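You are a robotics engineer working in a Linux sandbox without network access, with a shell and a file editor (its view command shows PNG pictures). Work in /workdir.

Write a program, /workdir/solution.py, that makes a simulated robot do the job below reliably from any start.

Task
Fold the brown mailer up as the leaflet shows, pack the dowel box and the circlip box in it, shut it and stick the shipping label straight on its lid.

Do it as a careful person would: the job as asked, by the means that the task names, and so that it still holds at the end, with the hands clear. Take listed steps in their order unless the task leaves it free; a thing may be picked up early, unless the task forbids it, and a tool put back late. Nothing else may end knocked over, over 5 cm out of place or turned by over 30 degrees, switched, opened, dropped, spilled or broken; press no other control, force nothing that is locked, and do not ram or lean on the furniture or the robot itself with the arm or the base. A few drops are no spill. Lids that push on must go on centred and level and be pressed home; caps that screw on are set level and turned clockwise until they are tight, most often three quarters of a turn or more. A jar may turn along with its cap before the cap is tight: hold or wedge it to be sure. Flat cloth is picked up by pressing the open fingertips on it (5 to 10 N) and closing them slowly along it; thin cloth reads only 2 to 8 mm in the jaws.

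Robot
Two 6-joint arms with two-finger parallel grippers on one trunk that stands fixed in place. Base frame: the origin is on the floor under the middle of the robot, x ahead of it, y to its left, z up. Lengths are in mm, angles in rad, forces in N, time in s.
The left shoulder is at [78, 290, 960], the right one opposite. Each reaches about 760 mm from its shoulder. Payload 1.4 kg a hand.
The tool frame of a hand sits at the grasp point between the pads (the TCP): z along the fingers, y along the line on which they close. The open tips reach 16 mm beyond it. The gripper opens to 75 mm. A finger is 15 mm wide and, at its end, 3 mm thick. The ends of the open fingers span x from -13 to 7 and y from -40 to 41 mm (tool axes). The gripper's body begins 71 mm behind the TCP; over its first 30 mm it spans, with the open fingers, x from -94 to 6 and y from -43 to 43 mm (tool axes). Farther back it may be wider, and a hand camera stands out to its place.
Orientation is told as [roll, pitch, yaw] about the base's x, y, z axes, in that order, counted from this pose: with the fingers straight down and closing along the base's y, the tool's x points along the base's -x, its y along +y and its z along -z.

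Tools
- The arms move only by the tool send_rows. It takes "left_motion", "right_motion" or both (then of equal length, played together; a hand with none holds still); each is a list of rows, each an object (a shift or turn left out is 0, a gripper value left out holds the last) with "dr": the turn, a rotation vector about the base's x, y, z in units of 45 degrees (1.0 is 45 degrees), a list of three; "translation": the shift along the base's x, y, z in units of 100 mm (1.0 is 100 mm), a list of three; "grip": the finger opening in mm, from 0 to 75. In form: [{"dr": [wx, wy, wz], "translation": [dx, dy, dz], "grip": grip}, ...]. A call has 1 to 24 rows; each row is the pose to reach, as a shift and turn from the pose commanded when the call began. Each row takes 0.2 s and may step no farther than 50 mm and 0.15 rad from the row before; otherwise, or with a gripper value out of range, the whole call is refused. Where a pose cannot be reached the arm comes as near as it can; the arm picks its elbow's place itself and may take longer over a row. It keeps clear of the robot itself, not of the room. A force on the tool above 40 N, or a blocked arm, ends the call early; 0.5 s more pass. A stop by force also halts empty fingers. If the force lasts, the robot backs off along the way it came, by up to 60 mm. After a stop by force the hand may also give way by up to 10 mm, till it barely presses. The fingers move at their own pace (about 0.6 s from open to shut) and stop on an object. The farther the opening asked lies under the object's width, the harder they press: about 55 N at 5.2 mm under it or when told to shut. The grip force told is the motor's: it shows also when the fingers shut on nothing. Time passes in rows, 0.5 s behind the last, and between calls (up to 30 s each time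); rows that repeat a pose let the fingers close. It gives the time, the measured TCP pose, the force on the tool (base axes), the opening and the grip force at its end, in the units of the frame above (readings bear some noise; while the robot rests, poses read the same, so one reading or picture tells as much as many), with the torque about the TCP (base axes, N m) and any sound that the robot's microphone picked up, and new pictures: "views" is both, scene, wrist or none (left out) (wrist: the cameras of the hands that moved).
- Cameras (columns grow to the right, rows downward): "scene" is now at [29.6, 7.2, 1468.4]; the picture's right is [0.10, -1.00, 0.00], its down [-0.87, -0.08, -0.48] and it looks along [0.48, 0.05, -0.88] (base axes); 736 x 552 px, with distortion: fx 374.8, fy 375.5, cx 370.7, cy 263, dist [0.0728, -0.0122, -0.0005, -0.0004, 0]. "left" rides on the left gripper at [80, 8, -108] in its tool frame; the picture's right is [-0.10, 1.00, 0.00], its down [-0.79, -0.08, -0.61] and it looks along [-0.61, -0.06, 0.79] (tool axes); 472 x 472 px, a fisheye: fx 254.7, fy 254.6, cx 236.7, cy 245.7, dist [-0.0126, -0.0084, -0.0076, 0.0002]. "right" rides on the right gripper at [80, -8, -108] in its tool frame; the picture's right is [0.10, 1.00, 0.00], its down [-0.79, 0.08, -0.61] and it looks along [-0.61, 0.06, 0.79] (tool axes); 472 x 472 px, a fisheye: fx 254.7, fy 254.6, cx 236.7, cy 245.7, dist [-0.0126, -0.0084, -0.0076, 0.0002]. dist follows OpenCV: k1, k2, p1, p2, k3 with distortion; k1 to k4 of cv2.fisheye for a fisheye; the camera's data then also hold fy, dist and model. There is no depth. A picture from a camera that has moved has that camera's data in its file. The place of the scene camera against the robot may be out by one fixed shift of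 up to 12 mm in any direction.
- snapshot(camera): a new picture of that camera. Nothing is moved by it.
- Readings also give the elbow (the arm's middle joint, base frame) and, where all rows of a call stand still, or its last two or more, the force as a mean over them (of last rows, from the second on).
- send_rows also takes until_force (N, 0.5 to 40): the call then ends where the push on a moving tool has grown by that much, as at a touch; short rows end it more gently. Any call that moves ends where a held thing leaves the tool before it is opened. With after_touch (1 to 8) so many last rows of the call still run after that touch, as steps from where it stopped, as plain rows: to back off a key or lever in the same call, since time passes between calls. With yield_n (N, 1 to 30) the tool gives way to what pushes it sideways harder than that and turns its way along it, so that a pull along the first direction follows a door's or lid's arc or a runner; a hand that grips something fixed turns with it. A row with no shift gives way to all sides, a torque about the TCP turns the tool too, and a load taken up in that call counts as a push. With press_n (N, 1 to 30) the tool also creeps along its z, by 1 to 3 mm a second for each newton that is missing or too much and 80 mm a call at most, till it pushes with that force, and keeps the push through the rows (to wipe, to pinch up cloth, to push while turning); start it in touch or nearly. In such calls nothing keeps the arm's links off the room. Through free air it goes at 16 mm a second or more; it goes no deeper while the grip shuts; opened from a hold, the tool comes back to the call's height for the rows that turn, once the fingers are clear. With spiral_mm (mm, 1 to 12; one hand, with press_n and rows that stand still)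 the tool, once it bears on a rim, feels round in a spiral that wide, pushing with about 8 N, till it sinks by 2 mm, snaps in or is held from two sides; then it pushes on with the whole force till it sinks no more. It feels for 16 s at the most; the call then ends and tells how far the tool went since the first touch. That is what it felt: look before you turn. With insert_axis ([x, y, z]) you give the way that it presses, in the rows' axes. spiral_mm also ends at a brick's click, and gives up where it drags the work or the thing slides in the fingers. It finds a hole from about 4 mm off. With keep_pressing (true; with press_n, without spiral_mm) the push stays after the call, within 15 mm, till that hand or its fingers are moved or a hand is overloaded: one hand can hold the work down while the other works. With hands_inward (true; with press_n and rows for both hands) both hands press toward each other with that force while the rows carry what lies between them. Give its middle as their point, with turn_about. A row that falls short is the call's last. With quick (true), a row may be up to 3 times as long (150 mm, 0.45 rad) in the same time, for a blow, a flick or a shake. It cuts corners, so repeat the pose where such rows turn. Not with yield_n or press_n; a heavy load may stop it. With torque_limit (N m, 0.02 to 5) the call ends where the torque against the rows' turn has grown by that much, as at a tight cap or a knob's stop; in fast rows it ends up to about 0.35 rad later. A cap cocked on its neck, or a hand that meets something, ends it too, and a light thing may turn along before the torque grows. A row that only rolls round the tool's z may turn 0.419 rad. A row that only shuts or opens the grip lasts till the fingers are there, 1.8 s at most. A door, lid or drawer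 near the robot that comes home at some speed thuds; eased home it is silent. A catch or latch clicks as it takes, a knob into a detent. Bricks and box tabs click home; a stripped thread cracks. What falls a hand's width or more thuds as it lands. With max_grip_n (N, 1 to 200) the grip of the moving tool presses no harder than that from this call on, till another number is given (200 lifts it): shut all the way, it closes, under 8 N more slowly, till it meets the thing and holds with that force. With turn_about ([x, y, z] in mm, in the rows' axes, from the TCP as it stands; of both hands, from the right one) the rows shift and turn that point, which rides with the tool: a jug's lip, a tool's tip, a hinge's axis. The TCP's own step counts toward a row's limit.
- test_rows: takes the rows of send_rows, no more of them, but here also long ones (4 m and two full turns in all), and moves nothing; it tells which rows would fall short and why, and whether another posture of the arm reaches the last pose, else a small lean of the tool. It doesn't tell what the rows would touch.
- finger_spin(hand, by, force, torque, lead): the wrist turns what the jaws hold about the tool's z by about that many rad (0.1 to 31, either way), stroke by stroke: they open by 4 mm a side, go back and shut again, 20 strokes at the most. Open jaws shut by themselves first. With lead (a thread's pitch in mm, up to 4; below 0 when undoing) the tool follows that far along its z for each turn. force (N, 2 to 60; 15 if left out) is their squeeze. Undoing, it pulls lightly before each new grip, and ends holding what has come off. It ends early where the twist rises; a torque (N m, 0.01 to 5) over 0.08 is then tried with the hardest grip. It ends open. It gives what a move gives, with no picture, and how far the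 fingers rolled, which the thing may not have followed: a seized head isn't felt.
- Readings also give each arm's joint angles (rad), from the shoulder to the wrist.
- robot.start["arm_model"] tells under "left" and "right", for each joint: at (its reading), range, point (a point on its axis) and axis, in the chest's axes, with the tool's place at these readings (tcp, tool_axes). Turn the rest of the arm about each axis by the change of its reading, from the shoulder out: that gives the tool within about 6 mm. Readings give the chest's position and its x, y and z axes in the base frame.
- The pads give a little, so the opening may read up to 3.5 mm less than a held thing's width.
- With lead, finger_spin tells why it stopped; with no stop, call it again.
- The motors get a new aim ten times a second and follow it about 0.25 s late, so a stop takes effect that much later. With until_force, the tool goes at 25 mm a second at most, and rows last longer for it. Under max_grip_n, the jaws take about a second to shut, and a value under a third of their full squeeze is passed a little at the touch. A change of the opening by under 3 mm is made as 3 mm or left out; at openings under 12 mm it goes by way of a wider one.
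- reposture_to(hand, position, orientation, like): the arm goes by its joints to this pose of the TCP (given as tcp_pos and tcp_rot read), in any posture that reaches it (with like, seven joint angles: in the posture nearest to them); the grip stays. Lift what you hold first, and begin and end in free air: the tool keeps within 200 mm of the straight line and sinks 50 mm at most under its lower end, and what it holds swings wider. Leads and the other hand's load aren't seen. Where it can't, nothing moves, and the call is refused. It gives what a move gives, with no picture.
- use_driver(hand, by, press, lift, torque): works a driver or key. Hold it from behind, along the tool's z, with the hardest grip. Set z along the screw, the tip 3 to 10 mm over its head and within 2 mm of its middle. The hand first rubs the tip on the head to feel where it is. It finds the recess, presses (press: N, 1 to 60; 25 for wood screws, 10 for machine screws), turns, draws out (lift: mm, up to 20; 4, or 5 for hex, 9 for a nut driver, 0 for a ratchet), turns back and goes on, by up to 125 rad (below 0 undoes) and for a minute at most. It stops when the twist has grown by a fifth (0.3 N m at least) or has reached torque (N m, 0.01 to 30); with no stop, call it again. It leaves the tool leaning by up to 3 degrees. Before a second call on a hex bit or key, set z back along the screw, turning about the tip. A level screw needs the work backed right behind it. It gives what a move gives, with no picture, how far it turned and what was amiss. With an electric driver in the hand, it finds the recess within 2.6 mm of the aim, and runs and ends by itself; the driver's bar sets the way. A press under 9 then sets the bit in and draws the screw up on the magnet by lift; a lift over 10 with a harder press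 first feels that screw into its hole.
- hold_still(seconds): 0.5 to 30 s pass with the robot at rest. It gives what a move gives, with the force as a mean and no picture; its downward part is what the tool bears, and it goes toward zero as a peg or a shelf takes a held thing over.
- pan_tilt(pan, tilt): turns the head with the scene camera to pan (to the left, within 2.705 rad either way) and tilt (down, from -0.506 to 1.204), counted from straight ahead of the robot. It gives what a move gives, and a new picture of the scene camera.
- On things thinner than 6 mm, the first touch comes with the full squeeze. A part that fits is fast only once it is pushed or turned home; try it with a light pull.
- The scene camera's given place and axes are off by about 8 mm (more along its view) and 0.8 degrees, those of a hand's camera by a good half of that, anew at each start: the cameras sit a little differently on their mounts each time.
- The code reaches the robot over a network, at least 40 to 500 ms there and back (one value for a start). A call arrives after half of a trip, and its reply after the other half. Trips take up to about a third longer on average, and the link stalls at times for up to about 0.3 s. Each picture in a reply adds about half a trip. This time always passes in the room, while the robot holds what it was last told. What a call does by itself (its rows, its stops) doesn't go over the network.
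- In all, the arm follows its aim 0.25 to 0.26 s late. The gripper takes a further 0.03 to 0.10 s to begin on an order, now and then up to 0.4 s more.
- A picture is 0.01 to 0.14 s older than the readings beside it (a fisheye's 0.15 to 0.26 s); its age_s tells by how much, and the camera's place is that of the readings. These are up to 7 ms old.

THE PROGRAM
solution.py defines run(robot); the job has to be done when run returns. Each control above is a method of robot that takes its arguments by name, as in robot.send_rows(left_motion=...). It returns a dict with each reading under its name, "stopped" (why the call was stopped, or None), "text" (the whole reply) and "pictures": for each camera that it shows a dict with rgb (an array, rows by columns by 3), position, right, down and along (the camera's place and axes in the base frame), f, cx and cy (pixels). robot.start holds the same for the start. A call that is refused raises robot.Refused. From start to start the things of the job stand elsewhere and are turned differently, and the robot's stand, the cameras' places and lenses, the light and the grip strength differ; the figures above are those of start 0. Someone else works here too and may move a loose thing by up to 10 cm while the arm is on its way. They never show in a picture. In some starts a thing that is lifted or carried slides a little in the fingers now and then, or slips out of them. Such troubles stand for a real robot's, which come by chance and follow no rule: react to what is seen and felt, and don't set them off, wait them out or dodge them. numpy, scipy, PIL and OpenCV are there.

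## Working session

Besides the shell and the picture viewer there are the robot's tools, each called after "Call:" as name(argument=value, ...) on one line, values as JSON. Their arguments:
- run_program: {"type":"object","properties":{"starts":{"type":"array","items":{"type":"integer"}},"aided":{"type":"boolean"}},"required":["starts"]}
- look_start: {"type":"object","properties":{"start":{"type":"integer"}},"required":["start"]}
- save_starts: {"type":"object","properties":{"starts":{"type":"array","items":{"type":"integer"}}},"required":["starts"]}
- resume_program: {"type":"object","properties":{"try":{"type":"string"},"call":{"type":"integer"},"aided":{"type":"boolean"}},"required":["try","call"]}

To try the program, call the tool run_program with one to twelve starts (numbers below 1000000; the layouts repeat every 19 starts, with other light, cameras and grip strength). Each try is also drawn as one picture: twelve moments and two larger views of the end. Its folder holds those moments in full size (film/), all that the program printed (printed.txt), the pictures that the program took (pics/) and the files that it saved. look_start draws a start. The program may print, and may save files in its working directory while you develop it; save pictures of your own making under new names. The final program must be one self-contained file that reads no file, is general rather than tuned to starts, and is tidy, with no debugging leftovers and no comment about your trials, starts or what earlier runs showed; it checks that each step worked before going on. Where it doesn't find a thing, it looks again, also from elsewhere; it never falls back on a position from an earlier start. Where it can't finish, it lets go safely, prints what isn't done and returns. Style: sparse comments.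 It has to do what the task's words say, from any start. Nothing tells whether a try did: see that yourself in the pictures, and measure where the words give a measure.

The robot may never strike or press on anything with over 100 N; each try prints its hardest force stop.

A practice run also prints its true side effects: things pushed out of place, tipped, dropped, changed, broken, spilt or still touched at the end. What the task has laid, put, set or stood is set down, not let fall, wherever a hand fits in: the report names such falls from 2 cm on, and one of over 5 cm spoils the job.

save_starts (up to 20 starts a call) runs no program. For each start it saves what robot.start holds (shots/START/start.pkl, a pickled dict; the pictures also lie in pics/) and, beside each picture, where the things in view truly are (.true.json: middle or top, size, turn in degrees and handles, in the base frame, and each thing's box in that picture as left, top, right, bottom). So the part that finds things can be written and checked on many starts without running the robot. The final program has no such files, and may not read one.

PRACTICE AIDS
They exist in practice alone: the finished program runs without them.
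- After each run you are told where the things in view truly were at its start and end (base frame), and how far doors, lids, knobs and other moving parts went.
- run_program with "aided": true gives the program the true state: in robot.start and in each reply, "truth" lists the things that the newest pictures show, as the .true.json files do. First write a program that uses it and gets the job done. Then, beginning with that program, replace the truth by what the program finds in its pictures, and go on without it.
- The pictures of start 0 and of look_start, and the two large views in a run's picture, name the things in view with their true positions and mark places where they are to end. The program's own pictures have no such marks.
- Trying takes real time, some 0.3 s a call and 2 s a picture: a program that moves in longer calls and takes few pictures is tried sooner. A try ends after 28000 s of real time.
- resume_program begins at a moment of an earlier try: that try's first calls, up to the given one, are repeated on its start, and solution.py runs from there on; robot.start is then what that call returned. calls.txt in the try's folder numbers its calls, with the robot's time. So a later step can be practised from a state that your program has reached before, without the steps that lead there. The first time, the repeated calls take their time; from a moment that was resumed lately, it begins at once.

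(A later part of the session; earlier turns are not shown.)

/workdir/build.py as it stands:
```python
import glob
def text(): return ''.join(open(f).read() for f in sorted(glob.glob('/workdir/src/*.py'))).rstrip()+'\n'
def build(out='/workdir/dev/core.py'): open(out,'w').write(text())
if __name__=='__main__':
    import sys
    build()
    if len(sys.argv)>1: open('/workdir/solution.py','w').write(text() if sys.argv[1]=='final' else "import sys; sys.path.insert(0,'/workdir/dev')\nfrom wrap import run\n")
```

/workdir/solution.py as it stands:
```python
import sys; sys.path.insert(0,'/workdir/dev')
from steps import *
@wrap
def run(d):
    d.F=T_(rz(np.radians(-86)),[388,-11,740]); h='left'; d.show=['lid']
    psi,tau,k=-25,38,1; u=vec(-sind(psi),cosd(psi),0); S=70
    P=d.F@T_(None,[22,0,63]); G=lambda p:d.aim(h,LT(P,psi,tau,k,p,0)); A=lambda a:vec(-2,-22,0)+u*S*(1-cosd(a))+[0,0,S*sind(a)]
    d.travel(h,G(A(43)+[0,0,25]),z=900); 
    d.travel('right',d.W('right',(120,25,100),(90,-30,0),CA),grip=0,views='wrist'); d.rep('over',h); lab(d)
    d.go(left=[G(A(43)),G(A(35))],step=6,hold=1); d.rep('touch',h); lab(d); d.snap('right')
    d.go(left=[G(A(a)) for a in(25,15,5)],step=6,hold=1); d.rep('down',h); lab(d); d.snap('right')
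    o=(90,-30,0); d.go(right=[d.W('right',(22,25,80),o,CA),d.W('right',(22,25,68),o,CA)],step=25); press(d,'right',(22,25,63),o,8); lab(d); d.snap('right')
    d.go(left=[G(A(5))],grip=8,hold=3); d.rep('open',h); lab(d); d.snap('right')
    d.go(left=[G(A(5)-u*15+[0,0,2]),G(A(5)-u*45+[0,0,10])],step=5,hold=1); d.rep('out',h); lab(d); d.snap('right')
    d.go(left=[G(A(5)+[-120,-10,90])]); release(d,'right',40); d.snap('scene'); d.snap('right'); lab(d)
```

```bash
cd /workdir; (python dev/dry2.py 1 2 3 4 5 6 7 8 9 > /tmp/d1.txt 2>&1 &  python dev/dry2.py 10 11 12 13 14 15 16 17 18 > /tmp/d2.txt 2>&1; wait); cat /tmp/d1.txt /tmp/d2.txt | cut -c1-170
```

```text
   125 raise_back/travel/travel  feeder 14
   126 raise_back  feeder 10
   183 first_side/raise_side/hook  feeder 14
   277 fold_wings/fold_wing  feeder 15
   290 shut_lid  feeder 15
   306 stick_label/press/press  hands 8
   308 stick_label  plate 14
1 first 1 lab (10, 26, 38)  0:20 1:17 2:113 3:57 4:31 5:69 6:64 7:58 8:54 9:43 10:37 11:10 12:52 | calls 331 pics 63 t 625 cpu 29
   54 raise_front/press/travel/travel  joint ('left', 2) 1
   85 raise_back/travel/travel  joint ('left', 3) 1
   86 raise_back  joint ('left', 2) 1
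   194 pack/pick_box/travel  joint ('right', 2) 1
   262 stick_label/travel  hands 19
   263 stick_label  hands 17
   266 stick_label/press/press  hands 6
   268 stick_label  plate -0
   269 stick_label/travel  hands 3
2 first 1 lab (20, 26, 30)  0:21 1:30 2:18 3:58 4:33 5:69 6:63 7:58 8:53 9:43 10:38 11:10 12:52 | calls 291 pics 53 t 546 cpu 21
   27 clear_table/pick_box  plate 14
   28 clear_table/pick_box  plate 16
   29 clear_table/pick_box  plate 14
   128 raise_back  plate 18
   129 raise_back  plate 18
   199 second_side/take_front/hand_over/release  joint ('left', 3) 2
   200 econd_side/take_front/hand_over/rest/travel/travel  joint ('left', 3) 2
   302 stick_label/travel  hands 1
   303 stick_label  hands 2
   304 stick_label/press/travel/travel  hands 12
   305 stick_label/press/press  hands 10
   306 stick_label/press/press  hands 3
   307 stick_label  hands 15
   308 stick_label  hands 18 plate 1
   309 stick_label/travel  hands 4 joint ('left', 3) 1
3 first -1 lab (30, 34, 38)  0:21 1:17 2:112 3:57 4:32 5:69 6:58 7:63 8:55 9:43 10:37 11:10 12:53 | calls 331 pics 63 t 627 cpu 26
   58 raise_front/press/travel/travel  hands 1
   76 raise_front  feeder -3
   78 raise_front  feeder -0
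   89 raise_back/travel/travel  leaf 15
   90 raise_back  leaf -3
   91 raise_back  leaf 0
   92 raise_back  plate -7
   93 raise_back  plate -5
   95 raise_back  plate -4
   160 first_side/latch_side  plate 18
   176 second_side/raise_side/hook  feeder 10
   183 second_side/latch_side  plate 17
   184 second_side/latch_side  plate 12
   189 second_side/latch_side  plate 4
   190 second_side/latch_side/rest/travel/travel  plate 17
   192 pack/carry/rest/travel/travel  hands 8
   193 pack/carry  hands 8
   207 pack/pick_box  leaf 9
   211 pack/put_box/travel  leaf -19
   247 fold_wings/fold_wing  feeder 15
   273 stick_label  plate 4
   276 stick_label/press/press  hands 19
   277 stick_label  plate 4
   278 stick_label  plate -6
4 first -1 lab (0, 26, 38)  0:21 1:17 2:38 3:58 4:33 5:71 6:64 7:68 8:66 9:43 10:38 11:11 12:51 | calls 301 pics 55 t 578 cpu 19
   58 raise_front/press/travel/travel  joint ('right', 2) -1
   59 raise_front/press/press  joint ('right', 2) 1
   60 raise_front/press/press  joint ('right', 2) 1
   61 raise_front/rest/travel/travel  joint ('right', 2) 1
   63 raise_front/hook/travel/travel  joint ('right', 2) 1
   64 raise_front/hook  joint ('right', 2) 1
   65 raise_front/hook  joint ('right', 2) 1
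   66 raise_front/hook  joint ('right', 2) 1
   67 raise_front  joint ('right', 2) 1
   68 raise_front  joint ('left', 2) 1
   69 raise_front/release  joint ('right', 2) 1
   71 raise_front  joint ('left', 2) 1
   92 raise_back  joint ('left', 5) 1
   93 raise_back  joint ('left', 5) 1
   95 raise_back  joint ('left', 5) 1
   145 first_side/raise_side/hook/travel/travel  joint ('right', 3) 1
   167 second_side/take_front/hand_over/release  joint ('left', 3) 1
   168 econd_side/take_front/hand_over/rest/travel/travel  joint ('left', 3) 1
   245 fold_wings  joint ('left', 3) 1
   254 shut_lid  joint ('right', 2) 1
   259 shut_lid  joint ('left', 3) 1
   271 take_label/travel  joint ('left', 3) 1
   275 stick_label/travel  hands 4
   276 stick_label  hands 3
   277 stick_label/press/travel/travel  hands 20
   278 stick_label/press/press  hands 16
   279 stick_label/press/press  hands 5
   281 stick_label  joint ('left', 3) 1
   282 stick_label/travel  hands 4 joint ('left', 3) 1
5 first -1 lab (30, 26, 30)  0:21 1:29 2:28 3:58 4:33 5:69 6:66 7:66 8:68 9:43 10:40 11:10 12:53 | calls 304 pics 56 t 584 cpu 22
   53 drag_blank  feeder 1
   57 drag_blank  feeder -2
   65 drag_blank/calibrate/travel  leaf -19
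   69 raise_front/press/travel/travel  hands 20 leaf -20
   70 raise_front/press/press  leaf 11
   72 raise_front/rest/travel/travel  leaf -11
   74 raise_front/hook/travel/travel  plate 12 leaf 11
   75 raise_front/hook  plate 14 leaf 11
   76 raise_front/hook  leaf 11
   77 raise_front/hook  leaf 11
   78 raise_front  leaf -4
   79 raise_front  leaf -10
   80 raise_front/release  leaf 11
   82 raise_front  leaf 6 feeder 12
   87 raise_front  feeder -13
   89 raise_front  feeder -9
   91 raise_front  feeder -1
   92 raise_front/hold_front/hold  feeder -1
   93 raise_front/hand_over/release  feeder -1
   94 raise_front/hand_over/rest/travel/travel  feeder -1
   96 raise_back/carry/rest/travel/travel  feeder -1
   97 raise_back/carry  feeder -1
   100 raise_back/travel/travel  joint ('right', 3) 1
   103 raise_back  plate -6
   104 raise_back  plate -7
   106 raise_back  plate -7
   108 raise_back/rest/travel/travel  plate 11
   110 fold_ears/carry/rest/travel/travel  plate 11
   165 first_side/latch_side  plate 16
   166 first_side/latch_side  plate 11
   171 first_side/latch_side  plate 3
   172 first_side/latch_side/rest/travel/travel  plate 17
   185 second_side/raise_side/hook/travel/travel  feeder 13
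   186 second_side/raise_side/hook  feeder 8
   187 second_side/raise_side/hook  leaf 10 feeder 14
   200 second_side/latch_side  plate 10
   220 pack/put_box/travel  leaf -16
   261 shut_lid  leaf 9
   262 shut_lid  joint ('left', 5) 1
   266 shut_lid  leaf -1
   268 shut_lid  plate 7 leaf 4
   269 shut_lid  leaf 8
   282 stick_label  plate 4
   285 stick_label/press/press  hands 18
   286 stick_label  plate 4
   287 stick_label  plate -8
   288 stick_label/travel  plate 12
6 first -1 lab (0, 40, 38)  0:21 1:38 2:35 3:58 4:34 5:69 6:62 7:63 8:53 9:42 10:38 11:11 12:52 | calls 310 pics 56 t 575 cpu 22
   58 raise_front/press/travel/travel  joint ('right', 2) -1
   59 raise_front/press/press  joint ('right', 2) 1
   60 raise_front/press/press  joint ('right', 2) 1
   61 raise_front/rest/travel/travel  joint ('right', 2) 1
   63 raise_front/hook/travel/travel  joint ('right', 2) 1
   64 raise_front/hook  joint ('right', 2) 1
   65 raise_front/hook  joint ('right', 2) 1
   66 raise_front/hook  joint ('right', 2) 1
   67 raise_front  joint ('right', 2) 1
   68 raise_front  joint ('left', 2) 1
   69 raise_front/release  joint ('right', 2) 1
   71 raise_front  joint ('left', 2) 1
   92 raise_back  joint ('left', 5) 2
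   93 raise_back  joint ('left', 5) 1
   95 raise_back  joint ('left', 5) 1
   145 first_side/raise_side/hook/travel/travel  joint ('right', 3) 1
   167 second_side/take_front/hand_over/release  joint ('left', 3) 1
   168 econd_side/take_front/hand_over/rest/travel/travel  joint ('left', 3) 1
   175 second_side/raise_side/hook  feeder 12
   176 second_side/raise_side/hook  feeder 11
   245 fold_wings  joint ('left', 3) 1
   254 shut_lid  joint ('right', 2) 1
   259 shut_lid  joint ('left', 3) 1
   271 take_label/travel  joint ('left', 3) 1
   275 stick_label/travel  hands 16
   276 stick_label  hands 17
   279 stick_label/press/press  hands 6
   282 stick_label/travel  hands 2
7 first -1 lab (20, 26, 30)  0:21 1:19 2:40 3:58 4:33 5:69 6:66 7:66 8:67 9:43 10:40 11:10 12:52 | calls 304 pics 56 t 583 cpu 23
   27 clear_table/pick_box  plate 9
   28 clear_table/pick_box  plate 12
   29 clear_table/pick_box  plate 9
   30 clear_table/put_box/travel  plate 14
   85 raise_back/travel/travel  feeder 7
   86 raise_back  feeder 2
   87 raise_back  leaf 14
   156 first_side/latch_side  plate 13
   241 fold_wings/fold_wing  feeder 15
   254 shut_lid  feeder 14
   267 stick_label  plate 5
   270 stick_label/press/press  hands 19
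   271 stick_label  plate 5
   272 stick_label  plate -5
8 first 1 lab (0, 26, 38)  0:20 1:17 2:29 3:56 4:32 5:67 6:64 7:65 8:55 9:42 10:38 11:11 12:52 | calls 295 pics 54 t 549 cpu 23
   263 stick_label/press/press  hands 13
   265 stick_label  plate 3
9 first -1 lab (10, 26, 30)  0:21 1:0 2:35 3:57 4:31 5:69 6:63 7:57 8:69 9:43 10:38 11:10 12:52 | calls 288 pics 54 t 547 cpu 17
   107 raise_back  plate 11
   108 raise_back  plate 11
   110 raise_back  plate 14
   277 stick_label/travel  hands 10
   278 stick_label  hands 5
   280 stick_label/press/press  hands 17
   281 stick_label/press/press  hands 4
   283 stick_label  plate 1
   284 stick_label/travel  hands 7
10 first -1 lab (20, 30, 38)  0:21 1:30 2:43 3:57 4:32 5:69 6:57 7:57 8:53 9:43 10:38 11:11 12:52 | calls 306 pics 55 t 564 cpu 22
   43 raise_front/press/travel/travel  joint ('right', 2) 1
   74 raise_back/travel/travel  joint ('right', 3) 1
   259 stick_label/press/press  hands 8
   261 stick_label  plate 3
   262 stick_label/travel  hands 8
11 first -1 lab (10, 26, 38)  0:21 1:0 2:26 3:57 4:32 5:69 6:63 7:58 8:67 9:43 10:38 11:11 12:52 | calls 284 pics 53 t 537 cpu 21
   87 raise_back  feeder 9
   199 pack/pick_box/travel  leaf -17
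   202 pack/pick_box  leaf -14
   203 pack/pick_box  leaf 3
   204 pack/pick_box  leaf 3
   206 pack/put_box/travel  leaf 3
   250 shut_lid  feeder 5
   267 stick_label/travel  hands 10
   268 stick_label  hands 5
   270 stick_label/press/press  hands 16
   271 stick_label/press/press  hands 4
   273 stick_label  plate 1
   274 stick_label/travel  hands 7
12 first 1 lab (20, 40, 38)  0:21 1:23 2:26 3:57 4:32 5:67 6:64 7:65 8:53 9:43 10:38 11:11 12:52 | calls 296 pics 54 t 551 cpu 19
   303 stick_label/travel  hands 19
   307 stick_label/press/press  hands 8
   309 stick_label  plate 10
   310 stick_label/travel  hands 20
13 first -1 lab (10, 26, 38)  0:21 1:16 2:113 3:57 4:31 5:69 6:63 7:57 8:54 9:43 10:37 11:11 12:52 | calls 332 pics 63 t 624 cpu 26
   35 clear_table/pick_box/travel  joint ('right', 2) 1
   205 pack/pick_box/travel  joint ('right', 2) 1
   281 stick_label/press/press  hands 13
   283 stick_label  plate 3
14 first -1 lab (10, 26, 30)  0:21 1:34 2:19 3:57 4:31 5:69 6:63 7:63 8:65 9:43 10:38 11:10 12:53 | calls 306 pics 55 t 566 cpu 17
   54 raise_front/press/travel/travel  joint ('left', 2) 1
   55 raise_front/press/press  feeder 4
   56 raise_front/press/press  feeder -9
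   63 raise_front  hands 15 joint ('right', 3) 1
   64 raise_front  hands 17 joint ('right', 2) 1
   65 raise_front/release  hands 11 feeder -4
   66 raise_front  hands 19
   85 raise_back/travel/travel  feeder 10
   86 raise_back  feeder -1
   87 raise_back  feeder 4
   130 first_side/carry/rest/travel/travel  hands 14
   131 first_side/carry  hands 14
   141 first_side/raise_side/hook/travel/travel  feeder 6
   142 first_side/raise_side/hook  feeder -6
   143 first_side/raise_side/hook  feeder -7
   144 first_side/raise_side/hook  feeder 12
   163 second_side/take_front/hand_over/release  joint ('right', 3) 1
   164 econd_side/take_front/hand_over/rest/travel/travel  joint ('right', 3) 1
   198 pack/pick_box/travel  joint ('right', 2) 1
   241 fold_wings/fold_wing  feeder 15
   270 stick_label/press/press  hands 14
   272 stick_label  plate 3
15 first 1 lab (10, 26, 30)  0:21 1:20 2:30 3:58 4:32 5:68 6:66 7:67 8:54 9:43 10:38 11:10 12:52 | calls 295 pics 54 t 560 cpu 20
   58 raise_front/press/travel/travel  hands 18
   270 stick_label/travel  hands 19
   271 stick_label  hands 17
   274 stick_label/press/press  hands 6
   276 stick_label  plate -0
   277 stick_label/travel  hands 4
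16 first 1 lab (20, 26, 30)  0:21 1:17 2:35 3:57 4:31 5:69 6:63 7:57 8:68 9:43 10:38 11:10 12:52 | calls 299 pics 55 t 562 cpu 15
   30 clear_table/put_box/travel  plate 6
   34 clear_table/put_box  plate 14
   57 drag_blank  leaf 12
   58 drag_blank/travel  leaf 4
   65 drag_blank/calibrate/travel  leaf 4
   69 raise_front/press/travel/travel  hands 4 feeder 15
   70 raise_front/press/press  feeder 14
   72 raise_front/rest/travel/travel  leaf -8 feeder 14
   74 raise_front/hook/travel/travel  feeder 14
   75 raise_front/hook  feeder 14
   76 raise_front/hook  feeder 14
   77 raise_front/hook  feeder 14
   78 raise_front  feeder 14
   79 raise_front  leaf 14 feeder 14
   80 raise_front/release  feeder 14
   82 raise_front  leaf 14
   100 raise_back/travel/travel  feeder 7
   101 raise_back  feeder -1
   102 raise_back  feeder 4
   156 first_side/raise_side/hook/travel/travel  feeder 2
   157 first_side/raise_side/hook  feeder -8
   158 first_side/raise_side/hook  feeder -11
   159 first_side/raise_side/hook  feeder 3
   165 first_side/latch_side  plate 6
   166 first_side/latch_side  plate 1
   171 first_side/latch_side  plate -3
   172 first_side/latch_side/rest/travel/travel  plate 11
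   198 second_side/latch_side  hands 19
   199 second_side/latch_side  hands 19
   227 pack/pick_box/travel  plate 14
   230 pack/pick_box  plate 13
   236 pack/put_box  hands 19
   256 fold_wings/fold_wing  feeder 15
   261 shut_lid  leaf 13
   269 shut_lid  feeder 14
   277 take_label/travel  joint ('left', 3) 1
   282 stick_label  plate 15
   286 stick_label  plate 15
   287 stick_label  plate -1
   288 stick_label/travel  plate 14
17 first 1 lab (-40, 28, 38)  0:21 1:35 2:35 3:57 4:32 5:68 6:63 7:62 8:56 9:43 10:37 11:10 12:52 | calls 310 pics 56 t 571 cpu 28
   65 raise_front/press/travel/travel  hands 17
   96 raise_back/travel/travel  joint ('left', 3) 1 feeder 7
   97 raise_back  feeder 11
   205 pack/pick_box/travel  joint ('right', 2) 2
   273 stick_label/travel  hands 19
   274 stick_label  hands 17
   277 stick_label/press/press  hands 6
   279 stick_label  plate -0
   280 stick_label/travel  hands 3
18 first 1 lab (20, 26, 30)  0:21 1:33 2:28 3:58 4:32 5:70 6:63 7:58 8:54 9:43 10:38 11:10 12:52 | calls 302 pics 54 t 559 cpu 21
```

```bash
cd /workdir; python build.py dev
```

```text
(no output)
```

Call:
run_program(starts=[0,2,9,11,13,16], aided=true)

```text
start 0: the program ran to its end; ended at 458 s after 209 calls; force stops 0; side effects: mb mailer lid is still touched; mb mailer right dust is still touched; picture: runs/086_start0/film.png
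truly, at the start (base frame, mm): brown mailer middle [323.0, 43.0, 741.0], turned -91.0 degrees; dowel box middle [564.0, -256.0, 748.0], turned -102.0 degrees; brown mailer inside top [327.0, 42.0, 743.0], turned -91.0 degrees; circlip box middle [464.0, -216.0, 749.0], turned -3.0 degrees; shipping label middle [511.0, 326.0, 815.0], turned -60.0 degrees; brown mailer left outer wall middle [325.0, 162.0, 741.0], turned to -0.0 degrees (shut 90.0, open 0.0); brown mailer left wall top middle [326.0, 195.0, 741.0], turned to 0.0 degrees (shut 90.0, open 0.0); brown mailer left front ear middle [242.0, 153.0, 741.0], turned to -0.0 degrees (shut 90.0, open 0.0); brown mailer left inner wall middle [326.0, 229.0, 741.0], turned to 0.0 degrees (shut 90.0, open 0.0); brown mailer left back ear middle [408.0, 150.0, 741.0], turned to 0.0 degrees (shut 90.0, open 0.0); brown mailer front wall middle [239.0, 44.0, 741.0], turned to 0.0 degrees (shut 90.0, open 0.0); brown mailer back wall middle [408.0, 41.0, 741.0], turned to -0.0 degrees (shut 90.0, open 0.0); brown mailer left lid wing middle [493.0, 139.0, 741.0], turned to 0.0 degrees (shut 90.0, open 0.0); brown mailer lid middle [491.0, 40.0, 741.0], turned to -0.0 degrees (shut 90.0, open 0.0); brown mailer right front ear middle [238.0, -65.0, 741.0], turned to -0.0 degrees (shut 90.0, open 0.0); brown mailer right outer wall middle [321.0, -76.0, 741.0], turned to -0.0 degrees (shut 90.0, open 0.0)
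truly, at the end (base frame, mm): brown mailer middle [348.0, 3.0, 742.0], turned -91.0 degrees; dowel box middle [564.0, -256.0, 748.0], turned -102.0 degrees; brown mailer inside top [352.0, 3.0, 743.0], turned -91.0 degrees; circlip box middle [452.0, -342.0, 749.0], turned 0.0 degrees; shipping label middle [511.0, 326.0, 815.0], turned -60.0 degrees; brown mailer right lid wing middle [421.0, -98.0, 850.0], turned to 0.6 degrees (shut 90.0, open 0.0); brown mailer lid middle [423.0, 2.0, 849.0], turned to -29.4 degrees (shut 90.0, open 0.0); brown mailer tuck flap middle [459.0, 1.0, 920.0], turned to 0.9 degrees (shut 90.0, open 0.0); brown mailer right back ear middle [375.0, -84.0, 770.0], turned to 85.5 degrees (shut 90.0, open 0.0); brown mailer left lid wing middle [425.0, 101.0, 849.0], turned to -1.2 degrees (shut 90.0, open 0.0); brown mailer back wall middle [400.0, 2.0, 772.0], turned to 92.2 degrees (shut 90.0, open 0.0); brown mailer left wall top middle [350.0, 129.0, 793.0], turned to 37.5 degrees (shut 90.0, open 0.0); brown mailer left inner wall middle [349.0, 101.0, 806.0], turned to 71.5 degrees (shut 90.0, open 0.0); brown mailer right front ear middle [311.0, -83.0, 774.0], turned to 86.7 degrees (shut 90.0, open 0.0); brown mailer right outer wall middle [345.0, -116.0, 742.0], turned to 0.5 degrees (shut 90.0, open 0.0); brown mailer left outer wall middle [349.0, 110.0, 766.0], turned to 51.4 degrees (shut 90.0, open 0.0)
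truly, parts that move: brown mailer left outer wall turns from 90 (shut) to 0 (open) degrees: -0 at the start, -0 to 90.4 on the way, 51.4 at the end; brown mailer left wall top turns from 90 (shut) to 0 (open) degrees: 0 at the start, 0 to 70.3 on the way, 37.5 at the end; brown mailer left front ear turns from 90 (shut) to 0 (open) degrees: -0 at the start, -33.9 to 144.5 on the way, 83.1 at the end; brown mailer left inner wall turns from 90 (shut) to 0 (open) degrees: 0 at the start, -0.5 to 119 on the way, 71.5 at the end; brown mailer left back ear turns from 90 (shut) to 0 (open) degrees: 0 at the start, -29.8 to 129.3 on the way, 87.8 at the end; brown mailer front wall turns from 90 (shut) to 0 (open) degrees: 0 at the start, -0.6 to 148.5 on the way, 80.1 at the end; brown mailer back wall turns from 90 (shut) to 0 (open) degrees: -0 at the start, -0 to 149 on the way, 92.2 at the end; brown mailer left lid wing turns from 90 (shut) to 0 (open) degrees: 0 at the start, -1.5 to 0.2 on the way, -1.2 at the end
FAILED 6 one side an inner wall did not lock call 206

start 2: the program ran to its end; ended at 499 s after 244 calls; force stops 0; side effects: mb mailer front is still touched; picture: runs/086_start2/film.png
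truly, at the start (base frame, mm): brown mailer middle [426.0, -30.0, 741.0], turned -83.0 degrees; dowel box middle [580.0, -194.0, 748.0], turned 133.0 degrees; brown mailer inside top [430.0, -30.0, 743.0], turned -83.0 degrees; circlip box middle [374.0, -335.0, 749.0], turned -161.0 degrees; shipping label middle [502.0, 404.0, 815.0], turned -96.0 degrees; brown mailer left front ear middle [329.0, 67.0, 741.0], turned to -0.0 degrees (shut 90.0, open 0.0); brown mailer left outer wall middle [410.0, 88.0, 741.0], turned to -0.0 degrees (shut 90.0, open 0.0); brown mailer left wall top middle [406.0, 121.0, 741.0], turned to 0.0 degrees (shut 90.0, open 0.0); brown mailer left inner wall middle [401.0, 154.0, 741.0], turned to 0.0 degrees (shut 90.0, open 0.0); brown mailer front wall middle [342.0, -41.0, 741.0], turned to 0.0 degrees (shut 90.0, open 0.0); brown mailer right front ear middle [357.0, -149.0, 741.0], turned to -0.0 degrees (shut 90.0, open 0.0); brown mailer left back ear middle [494.0, 88.0, 741.0], turned to 0.0 degrees (shut 90.0, open 0.0); brown mailer back wall middle [510.0, -19.0, 741.0], turned to -0.0 degrees (shut 90.0, open 0.0); brown mailer right outer wall middle [441.0, -148.0, 741.0], turned to -0.0 degrees (shut 90.0, open 0.0); brown mailer right wall top middle [446.0, -182.0, 741.0], turned to 0.0 degrees (shut 90.0, open 0.0); brown mailer right inner wall middle [450.0, -215.0, 741.0], turned to 0.0 degrees (shut 90.0, open 0.0)
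truly, at the end (base frame, mm): brown mailer middle [379.0, 13.0, 742.0], turned -93.0 degrees; dowel box middle [599.0, -329.0, 748.0], turned -179.0 degrees; brown mailer inside top [383.0, 13.0, 743.0], turned -93.0 degrees; circlip box middle [336.0, -331.0, 749.0], turned 91.0 degrees; brown mailer left wall top middle [384.0, 98.0, 803.0], turned to 78.9 degrees (shut 90.0, open 0.0); brown mailer front wall middle [326.0, 16.0, 772.0], turned to 90.4 degrees (shut 90.0, open 0.0); brown mailer left inner wall middle [384.0, 94.0, 774.0], turned to 100.3 degrees (shut 90.0, open 0.0); brown mailer left outer wall middle [384.0, 101.0, 772.0], turned to 89.6 degrees (shut 90.0, open 0.0); brown mailer back wall middle [434.0, 10.0, 772.0], turned to 88.0 degrees (shut 90.0, open 0.0); brown mailer right lid wing middle [453.0, -91.0, 850.0], turned to 0.0 degrees (shut 90.0, open 0.0); brown mailer right wall top middle [374.0, -72.0, 803.0], turned to 77.4 degrees (shut 90.0, open 0.0); brown mailer left lid wing middle [465.0, 107.0, 849.0], turned to -1.1 degrees (shut 90.0, open 0.0); brown mailer right inner wall middle [374.0, -68.0, 774.0], turned to 101.7 degrees (shut 90.0, open 0.0); brown mailer lid middle [459.0, 8.0, 849.0], turned to -25.1 degrees (shut 90.0, open 0.0); brown mailer right outer wall middle [374.0, -76.0, 772.0], turned to 89.7 degrees (shut 90.0, open 0.0); brown mailer right back ear middle [405.0, -74.0, 771.0], turned to 89.5 degrees (shut 90.0, open 0.0)
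truly, parts that move: brown mailer left front ear turns from 90 (shut) to 0 (open) degrees: -0 at the start, -27.6 to 145.9 on the way, 89.5 at the end; brown mailer left outer wall turns from 90 (shut) to 0 (open) degrees: -0 at the start, -0 to 90.4 on the way, 89.6 at the end; brown mailer left wall top turns from 90 (shut) to 0 (open) degrees: 0 at the start, 0 to 92.5 on the way, 78.9 at the end; brown mailer left inner wall turns from 90 (shut) to 0 (open) degrees: 0 at the start, 0 to 111.4 on the way, 100.3 at the end; brown mailer front wall turns from 90 (shut) to 0 (open) degrees: 0 at the start, -0.6 to 146.4 on the way, 90.4 at the end; brown mailer right front ear turns from 90 (shut) to 0 (open) degrees: -0 at the start, -27.6 to 145.9 on the way, 89.5 at the end; brown mailer left back ear turns from 90 (shut) to 0 (open) degrees: 0 at the start, -8.8 to 144.2 on the way, 89.5 at the end; brown mailer back wall turns from 90 (shut) to 0 (open) degrees: -0 at the start, -0 to 140.5 on the way, 88 at the end
FAILED 7 the other side an inner wall did not lock call 241

start 9: the program ran to its end; ended at 679 s after 313 calls; force stops 0; side effects: mb label is still touched; mb mailer lid is still touched; mb mailer flap is still touched; circlip box was let fall 5 cm into its place; picture: runs/086_start9/film.png
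truly, at the start (base frame, mm): brown mailer middle [385.0, -100.0, 741.0], turned -94.0 degrees; dowel box middle [484.0, -343.0, 748.0], turned 98.0 degrees; brown mailer inside top [389.0, -101.0, 743.0], turned -94.0 degrees; circlip box middle [658.0, -277.0, 749.0], turned 8.0 degrees; shipping label middle [639.0, 240.0, 815.0], turned -110.0 degrees; brown mailer right front ear middle [295.0, -203.0, 741.0], turned to -0.0 degrees (shut 90.0, open 0.0); brown mailer right outer wall middle [377.0, -219.0, 741.0], turned to -0.0 degrees (shut 90.0, open 0.0); brown mailer left front ear middle [310.0, 14.0, 741.0], turned to -0.0 degrees (shut 90.0, open 0.0); brown mailer right wall top middle [374.0, -253.0, 741.0], turned to 0.0 degrees (shut 90.0, open 0.0); brown mailer right inner wall middle [372.0, -286.0, 741.0], turned to 0.0 degrees (shut 90.0, open 0.0); brown mailer front wall middle [301.0, -95.0, 741.0], turned to -0.0 degrees (shut 90.0, open 0.0); brown mailer right back ear middle [460.0, -215.0, 741.0], turned to 0.0 degrees (shut 90.0, open 0.0); brown mailer left wall top middle [396.0, 52.0, 741.0], turned to 0.0 degrees (shut 90.0, open 0.0); brown mailer left outer wall middle [394.0, 18.0, 741.0], turned to -0.0 degrees (shut 90.0, open 0.0); brown mailer left inner wall middle [398.0, 85.0, 741.0], turned to 0.0 degrees (shut 90.0, open 0.0); brown mailer back wall middle [470.0, -107.0, 741.0], turned to -0.0 degrees (shut 90.0, open 0.0)
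truly, at the end (base frame, mm): brown mailer middle [279.0, 36.0, 789.0], turned -86.0 degrees; dowel box middle [395.0, -23.0, 748.0], turned 1.0 degrees; brown mailer inside top [283.0, 36.0, 787.0], turned -86.0 degrees; circlip box middle [393.0, 47.0, 749.0], turned 6.0 degrees; shipping label middle [486.0, 159.0, 885.0], turned -90.0 degrees; brown mailer right lid wing middle [345.0, -22.0, 862.0], turned to 103.0 degrees (shut 90.0, open 0.0); brown mailer lid middle [362.0, 50.0, 851.0], turned to 36.9 degrees (shut 90.0, open 0.0); brown mailer tuck flap middle [366.0, 61.0, 929.0], turned to 3.0 degrees (shut 90.0, open 0.0); brown mailer right wall top middle [324.0, -39.0, 846.0], turned to 81.4 degrees (shut 90.0, open 0.0); brown mailer right inner wall middle [305.0, -39.0, 824.0], turned to 97.8 degrees (shut 90.0, open 0.0); brown mailer right outer wall middle [304.0, -47.0, 824.0], turned to 89.6 degrees (shut 90.0, open 0.0); brown mailer right back ear middle [326.0, -45.0, 802.0], turned to 89.5 degrees (shut 90.0, open 0.0); brown mailer back wall middle [339.0, 38.0, 776.0], turned to 90.5 degrees (shut 90.0, open 0.0); brown mailer front wall middle [258.0, 43.0, 846.0], turned to 90.6 degrees (shut 90.0, open 0.0); brown mailer left lid wing middle [336.0, 120.0, 843.0], turned to 103.0 degrees (shut 90.0, open 0.0); brown mailer left wall top middle [314.0, 130.0, 823.0], turned to 81.5 degrees (shut 90.0, open 0.0)
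truly, parts that move: brown mailer right front ear turns from 90 (shut) to 0 (open) degrees: -0 at the start, -27.9 to 149.9 on the way, 89.5 at the end; brown mailer right outer wall turns from 90 (shut) to 0 (open) degrees: -0 at the start, -0.5 to 90.5 on the way, 89.6 at the end; brown mailer left front ear turns from 90 (shut) to 0 (open) degrees: -0 at the start, -27.9 to 145.5 on the way, 89.5 at the end; brown mailer right wall top turns from 90 (shut) to 0 (open) degrees: 0 at the start, 0 to 98.4 on the way, 81.4 at the end; brown mailer right inner wall turns from 90 (shut) to 0 (open) degrees: 0 at the start, -1.6 to 109.6 on the way, 97.8 at the end; brown mailer front wall turns from 90 (shut) to 0 (open) degrees: -0 at the start, -0.2 to 146.8 on the way, 90.6 at the end; brown mailer right back ear turns from 90 (shut) to 0 (open) degrees: 0 at the start, -1.3 to 143.7 on the way, 89.5 at the end; brown mailer left wall top turns from 90 (shut) to 0 (open) degrees: 0 at the start, 0 to 95.5 on the way, 81.5 at the end
FAILED 12 sticking the label on it found no way there; nothing moved call 309

start 11: the program ran to its end; ended at 15 s after 14 calls; force stops 0; side effects: none; picture: runs/086_start11/film.png
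truly, at the start (base frame, mm): brown mailer middle [439.0, 31.0, 741.0], turned -83.0 degrees; dowel box middle [637.0, -212.0, 748.0], turned 139.0 degrees; brown mailer inside top [443.0, 31.0, 743.0], turned -83.0 degrees; circlip box middle [529.0, -292.0, 749.0], turned 0.0 degrees; shipping label middle [578.0, 273.0, 815.0], turned -69.0 degrees; brown mailer left front ear middle [344.0, 129.0, 741.0], turned to -0.0 degrees (shut 90.0, open 0.0); brown mailer front wall middle [356.0, 21.0, 741.0], turned to 0.0 degrees (shut 90.0, open 0.0); brown mailer left outer wall middle [425.0, 149.0, 741.0], turned to -0.0 degrees (shut 90.0, open 0.0); brown mailer left wall top middle [421.0, 183.0, 741.0], turned to 0.0 degrees (shut 90.0, open 0.0); brown mailer right front ear middle [369.0, -87.0, 741.0], turned to -0.0 degrees (shut 90.0, open 0.0); brown mailer left inner wall middle [418.0, 216.0, 741.0], turned to 0.0 degrees (shut 90.0, open 0.0); brown mailer right outer wall middle [453.0, -87.0, 741.0], turned to -0.0 degrees (shut 90.0, open 0.0); brown mailer right wall top middle [457.0, -121.0, 741.0], turned to 0.0 degrees (shut 90.0, open 0.0); brown mailer left back ear middle [509.0, 148.0, 741.0], turned to 0.0 degrees (shut 90.0, open 0.0); brown mailer right inner wall middle [461.0, -154.0, 741.0], turned to 0.0 degrees (shut 90.0, open 0.0); brown mailer back wall middle [523.0, 41.0, 741.0], turned to -0.0 degrees (shut 90.0, open 0.0)
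truly, at the end (base frame, mm): brown mailer middle [439.0, 31.0, 741.0], turned -83.0 degrees; dowel box middle [637.0, -212.0, 748.0], turned 139.0 degrees; brown mailer inside top [443.0, 31.0, 743.0], turned -83.0 degrees; circlip box middle [529.0, -292.0, 749.0], turned 0.0 degrees; shipping label middle [578.0, 273.0, 815.0], turned -69.0 degrees; lead boot middle [349.0, 495.0, 749.0], turned -90.0 degrees; lead boot middle [349.0, 550.0, 749.0], turned -90.0 degrees; lead boot middle [349.0, 605.0, 749.0], turned -90.0 degrees; ignition lead middle [500.0, 489.0, 745.0]; ignition lead middle [500.0, 544.0, 745.0]; brown mailer left inner wall middle [418.0, 216.0, 741.0], turned to 0.0 degrees (shut 90.0, open 0.0); ignition lead middle [500.0, 599.0, 745.0]; brown mailer left wall top middle [421.0, 183.0, 741.0], turned to 0.0 degrees (shut 90.0, open 0.0); brown mailer left front ear middle [344.0, 129.0, 741.0], turned to -0.0 degrees (shut 90.0, open 0.0); brown mailer left outer wall middle [425.0, 149.0, 741.0], turned to -0.0 degrees (shut 90.0, open 0.0)
truly, parts that move: brown mailer left front ear turns from 90 (shut) to 0 (open) degrees: -0 at the start, -0 to -0 on the way, -0 at the end; brown mailer front wall turns from 90 (shut) to 0 (open) degrees: 0 at the start, 0 to 0 on the way, 0 at the end; brown mailer left outer wall turns from 90 (shut) to 0 (open) degrees: -0 at the start, -0 to -0 on the way, -0 at the end; brown mailer left wall top turns from 90 (shut) to 0 (open) degrees: 0 at the start, 0 to 0 on the way, 0 at the end; brown mailer right front ear turns from 90 (shut) to 0 (open) degrees: -0 at the start, -0 to -0 on the way, -0 at the end; brown mailer left inner wall turns from 90 (shut) to 0 (open) degrees: 0 at the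 start, 0 to 0 on the way, 0 at the end; brown mailer right outer wall turns from 90 (shut) to 0 (open) degrees: -0 at the start, -0 to -0 on the way, -0 at the end; brown mailer right wall top turns from 90 (shut) to 0 (open) degrees: 0 at the start, 0 to 0 on the way, 0 at the end
FAILED 0 finding the things the mailer was not found call 11

start 13: the program ran to its end; ended at 614 s after 247 calls; force stops 0; side effects: mb mailer lid is still touched; mb mailer right dust is still touched; picture: runs/086_start13/film.png
truly, at the start (base frame, mm): brown mailer middle [409.0, 54.0, 741.0], turned 119.0 degrees; dowel box middle [445.0, -316.0, 748.0], turned 100.0 degrees; brown mailer inside top [406.0, 52.0, 743.0], turned 119.0 degrees; circlip box middle [320.0, -271.0, 749.0], turned -19.0 degrees; shipping label middle [598.0, 270.0, 815.0], turned -63.0 degrees; brown mailer left lid wing middle [311.0, -114.0, 741.0], turned to 0.0 degrees (shut 90.0, open 0.0); brown mailer right back ear middle [284.0, 109.0, 741.0], turned to 0.0 degrees (shut 90.0, open 0.0); brown mailer right outer wall middle [352.0, 158.0, 741.0], turned to -0.0 degrees (shut 90.0, open 0.0); brown mailer right wall top middle [335.0, 188.0, 741.0], turned to 0.0 degrees (shut 90.0, open 0.0); brown mailer left back ear middle [389.0, -81.0, 741.0], turned to 0.0 degrees (shut 90.0, open 0.0); brown mailer back wall middle [335.0, 13.0, 741.0], turned to -0.0 degrees (shut 90.0, open 0.0); brown mailer right inner wall middle [319.0, 217.0, 741.0], turned to 0.0 degrees (shut 90.0, open 0.0); brown mailer lid middle [263.0, -27.0, 741.0], turned to -0.0 degrees (shut 90.0, open 0.0); brown mailer right lid wing middle [214.0, 59.0, 741.0], turned to 0.0 degrees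 (shut 90.0, open 0.0); brown mailer tuck flap middle [194.0, -66.0, 741.0], turned to -0.0 degrees (shut 90.0, open 0.0); brown mailer right front ear middle [429.0, 189.0, 741.0], turned to -0.0 degrees (shut 90.0, open 0.0)
truly, at the end (base frame, mm): brown mailer middle [369.0, 11.0, 742.0], turned -93.0 degrees; dowel box middle [385.0, -357.0, 748.0], turned 0.0 degrees; brown mailer inside top [373.0, 11.0, 743.0], turned -93.0 degrees; circlip box middle [285.0, -317.0, 749.0], turned -90.0 degrees; shipping label middle [598.0, 270.0, 815.0], turned -63.0 degrees; brown mailer right lid wing middle [443.0, -91.0, 848.0], turned to -0.2 degrees (shut 90.0, open 0.0); brown mailer lid middle [447.0, 8.0, 848.0], turned to -30.8 degrees (shut 90.0, open 0.0); brown mailer tuck flap middle [485.0, 6.0, 918.0], turned to 1.3 degrees (shut 90.0, open 0.0); brown mailer right back ear middle [395.0, -77.0, 770.0], turned to 85.0 degrees (shut 90.0, open 0.0); brown mailer back wall middle [422.0, 9.0, 772.0], turned to 91.6 degrees (shut 90.0, open 0.0); brown mailer left wall top middle [375.0, 138.0, 793.0], turned to 39.7 degrees (shut 90.0, open 0.0); brown mailer left lid wing middle [452.0, 107.0, 848.0], turned to -1.2 degrees (shut 90.0, open 0.0); brown mailer left inner wall middle [374.0, 109.0, 806.0], turned to 68.7 degrees (shut 90.0, open 0.0); brown mailer right front ear middle [332.0, -74.0, 773.0], turned to 85.4 degrees (shut 90.0, open 0.0); brown mailer right outer wall middle [364.0, -107.0, 742.0], turned to 0.4 degrees (shut 90.0, open 0.0); brown mailer left outer wall middle [374.0, 119.0, 766.0], turned to 51.4 degrees (shut 90.0, open 0.0)
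truly, parts that move: brown mailer left lid wing turns from 90 (shut) to 0 (open) degrees: 0 at the start, -1.5 to 0.3 on the way, -1.2 at the end; brown mailer right back ear turns from 90 (shut) to 0 (open) degrees: 0 at the start, -29.6 to 147.6 on the way, 85 at the end; brown mailer right outer wall turns from 90 (shut) to 0 (open) degrees: -0 at the start, -0 to 0.8 on the way, 0.4 at the end; brown mailer right wall top turns from 90 (shut) to 0 (open) degrees: 0 at the start, 0 to 0.3 on the way, 0.2 at the end; brown mailer left back ear turns from 90 (shut) to 0 (open) degrees: 0 at the start, -29.6 to 130 on the way, 87.7 at the end; brown mailer back wall turns from 90 (shut) to 0 (open) degrees: -0 at the start, -0.1 to 149 on the way, 91.6 at the end; brown mailer right inner wall turns from 90 (shut) to 0 (open) degrees: 0 at the start, 0 to 0 on the way, -0 at the end; brown mailer lid turns from 90 (shut) to 0 (open) degrees: -0 at the start, -56.2 to 0.5 on the way, -30.8 at the end
FAILED 6 one side an inner wall did not lock call 244

start 16: the program ran to its end; ended at 427 s after 211 calls; force stops 0; side effects: mb mailer lid is still touched; mb mailer left dust is still touched; picture: runs/086_start16/film.png
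truly, at the start (base frame, mm): brown mailer middle [404.0, 63.0, 741.0], turned -87.0 degrees; dowel box middle [544.0, -181.0, 748.0], turned 94.0 degrees; brown mailer inside top [408.0, 63.0, 743.0], turned -87.0 degrees; circlip box middle [639.0, -194.0, 749.0], turned -110.0 degrees; shipping label middle [513.0, 364.0, 815.0], turned -109.0 degrees; brown mailer left front ear middle [315.0, 167.0, 741.0], turned to -0.0 degrees (shut 90.0, open 0.0); brown mailer left outer wall middle [398.0, 182.0, 741.0], turned to -0.0 degrees (shut 90.0, open 0.0); brown mailer left wall top middle [396.0, 215.0, 741.0], turned to 0.0 degrees (shut 90.0, open 0.0); brown mailer left inner wall middle [395.0, 249.0, 741.0], turned to 0.0 degrees (shut 90.0, open 0.0); brown mailer front wall middle [319.0, 59.0, 741.0], turned to 0.0 degrees (shut 90.0, open 0.0); brown mailer left back ear middle [481.0, 175.0, 741.0], turned to 0.0 degrees (shut 90.0, open 0.0); brown mailer back wall middle [488.0, 67.0, 741.0], turned to -0.0 degrees (shut 90.0, open 0.0); brown mailer left lid wing middle [566.0, 170.0, 741.0], turned to 0.0 degrees (shut 90.0, open 0.0); brown mailer right front ear middle [326.0, -50.0, 741.0], turned to -0.0 degrees (shut 90.0, open 0.0); brown mailer right outer wall middle [409.0, -56.0, 741.0], turned to -0.0 degrees (shut 90.0, open 0.0); brown mailer lid middle [571.0, 71.0, 741.0], turned to -0.0 degrees (shut 90.0, open 0.0)
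truly, at the end (base frame, mm): brown mailer middle [374.0, -29.0, 741.0], turned -89.0 degrees; dowel box middle [570.0, -300.0, 748.0], turned 45.0 degrees; brown mailer inside top [378.0, -29.0, 743.0], turned -89.0 degrees; circlip box middle [639.0, -194.0, 749.0], turned -110.0 degrees; shipping label middle [513.0, 364.0, 815.0], turned -109.0 degrees; brown mailer left lid wing middle [444.0, 72.0, 851.0], turned to 2.8 degrees (shut 90.0, open 0.0); brown mailer lid middle [447.0, -28.0, 850.0], turned to -27.5 degrees (shut 90.0, open 0.0); brown mailer tuck flap middle [481.0, -27.0, 922.0], turned to -0.0 degrees (shut 90.0, open 0.0); brown mailer right wall top middle [376.0, -155.0, 793.0], turned to 37.1 degrees (shut 90.0, open 0.0); brown mailer left back ear middle [401.0, 59.0, 770.0], turned to 83.3 degrees (shut 90.0, open 0.0); brown mailer right inner wall middle [376.0, -127.0, 806.0], turned to 71.6 degrees (shut 90.0, open 0.0); brown mailer right lid wing middle [450.0, -127.0, 850.0], turned to -1.2 degrees (shut 90.0, open 0.0); brown mailer back wall middle [426.0, -28.0, 772.0], turned to 92.6 degrees (shut 90.0, open 0.0); brown mailer right outer wall middle [376.0, -136.0, 766.0], turned to 51.5 degrees (shut 90.0, open 0.0); brown mailer left front ear middle [337.0, 57.0, 774.0], turned to 85.2 degrees (shut 90.0, open 0.0); brown mailer right front ear middle [341.0, -117.0, 774.0], turned to 83.9 degrees (shut 90.0, open 0.0)
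truly, parts that move: brown mailer left front ear turns from 90 (shut) to 0 (open) degrees: -0 at the start, -27.9 to 149.2 on the way, 85.2 at the end; brown mailer left outer wall turns from 90 (shut) to 0 (open) degrees: -0 at the start, -0 to 0.7 on the way, 0 at the end; brown mailer left wall top turns from 90 (shut) to 0 (open) degrees: 0 at the start, 0 to 0.2 on the way, 0.1 at the end; brown mailer left inner wall turns from 90 (shut) to 0 (open) degrees: 0 at the start, 0 to 0 on the way, -0 at the end; brown mailer front wall turns from 90 (shut) to 0 (open) degrees: 0 at the start, -0.3 to 146.9 on the way, 81.7 at the end; brown mailer left back ear turns from 90 (shut) to 0 (open) degrees: 0 at the start, -28.5 to 146.1 on the way, 83.3 at the end; brown mailer back wall turns from 90 (shut) to 0 (open) degrees: -0 at the start, -0 to 148.6 on the way, 92.6 at the end; brown mailer left lid wing turns from 90 (shut) to 0 (open) degrees: 0 at the start, -1.3 to 4.2 on the way, 2.8 at the end
FAILED 6 one side an inner wall did not lock call 208
```

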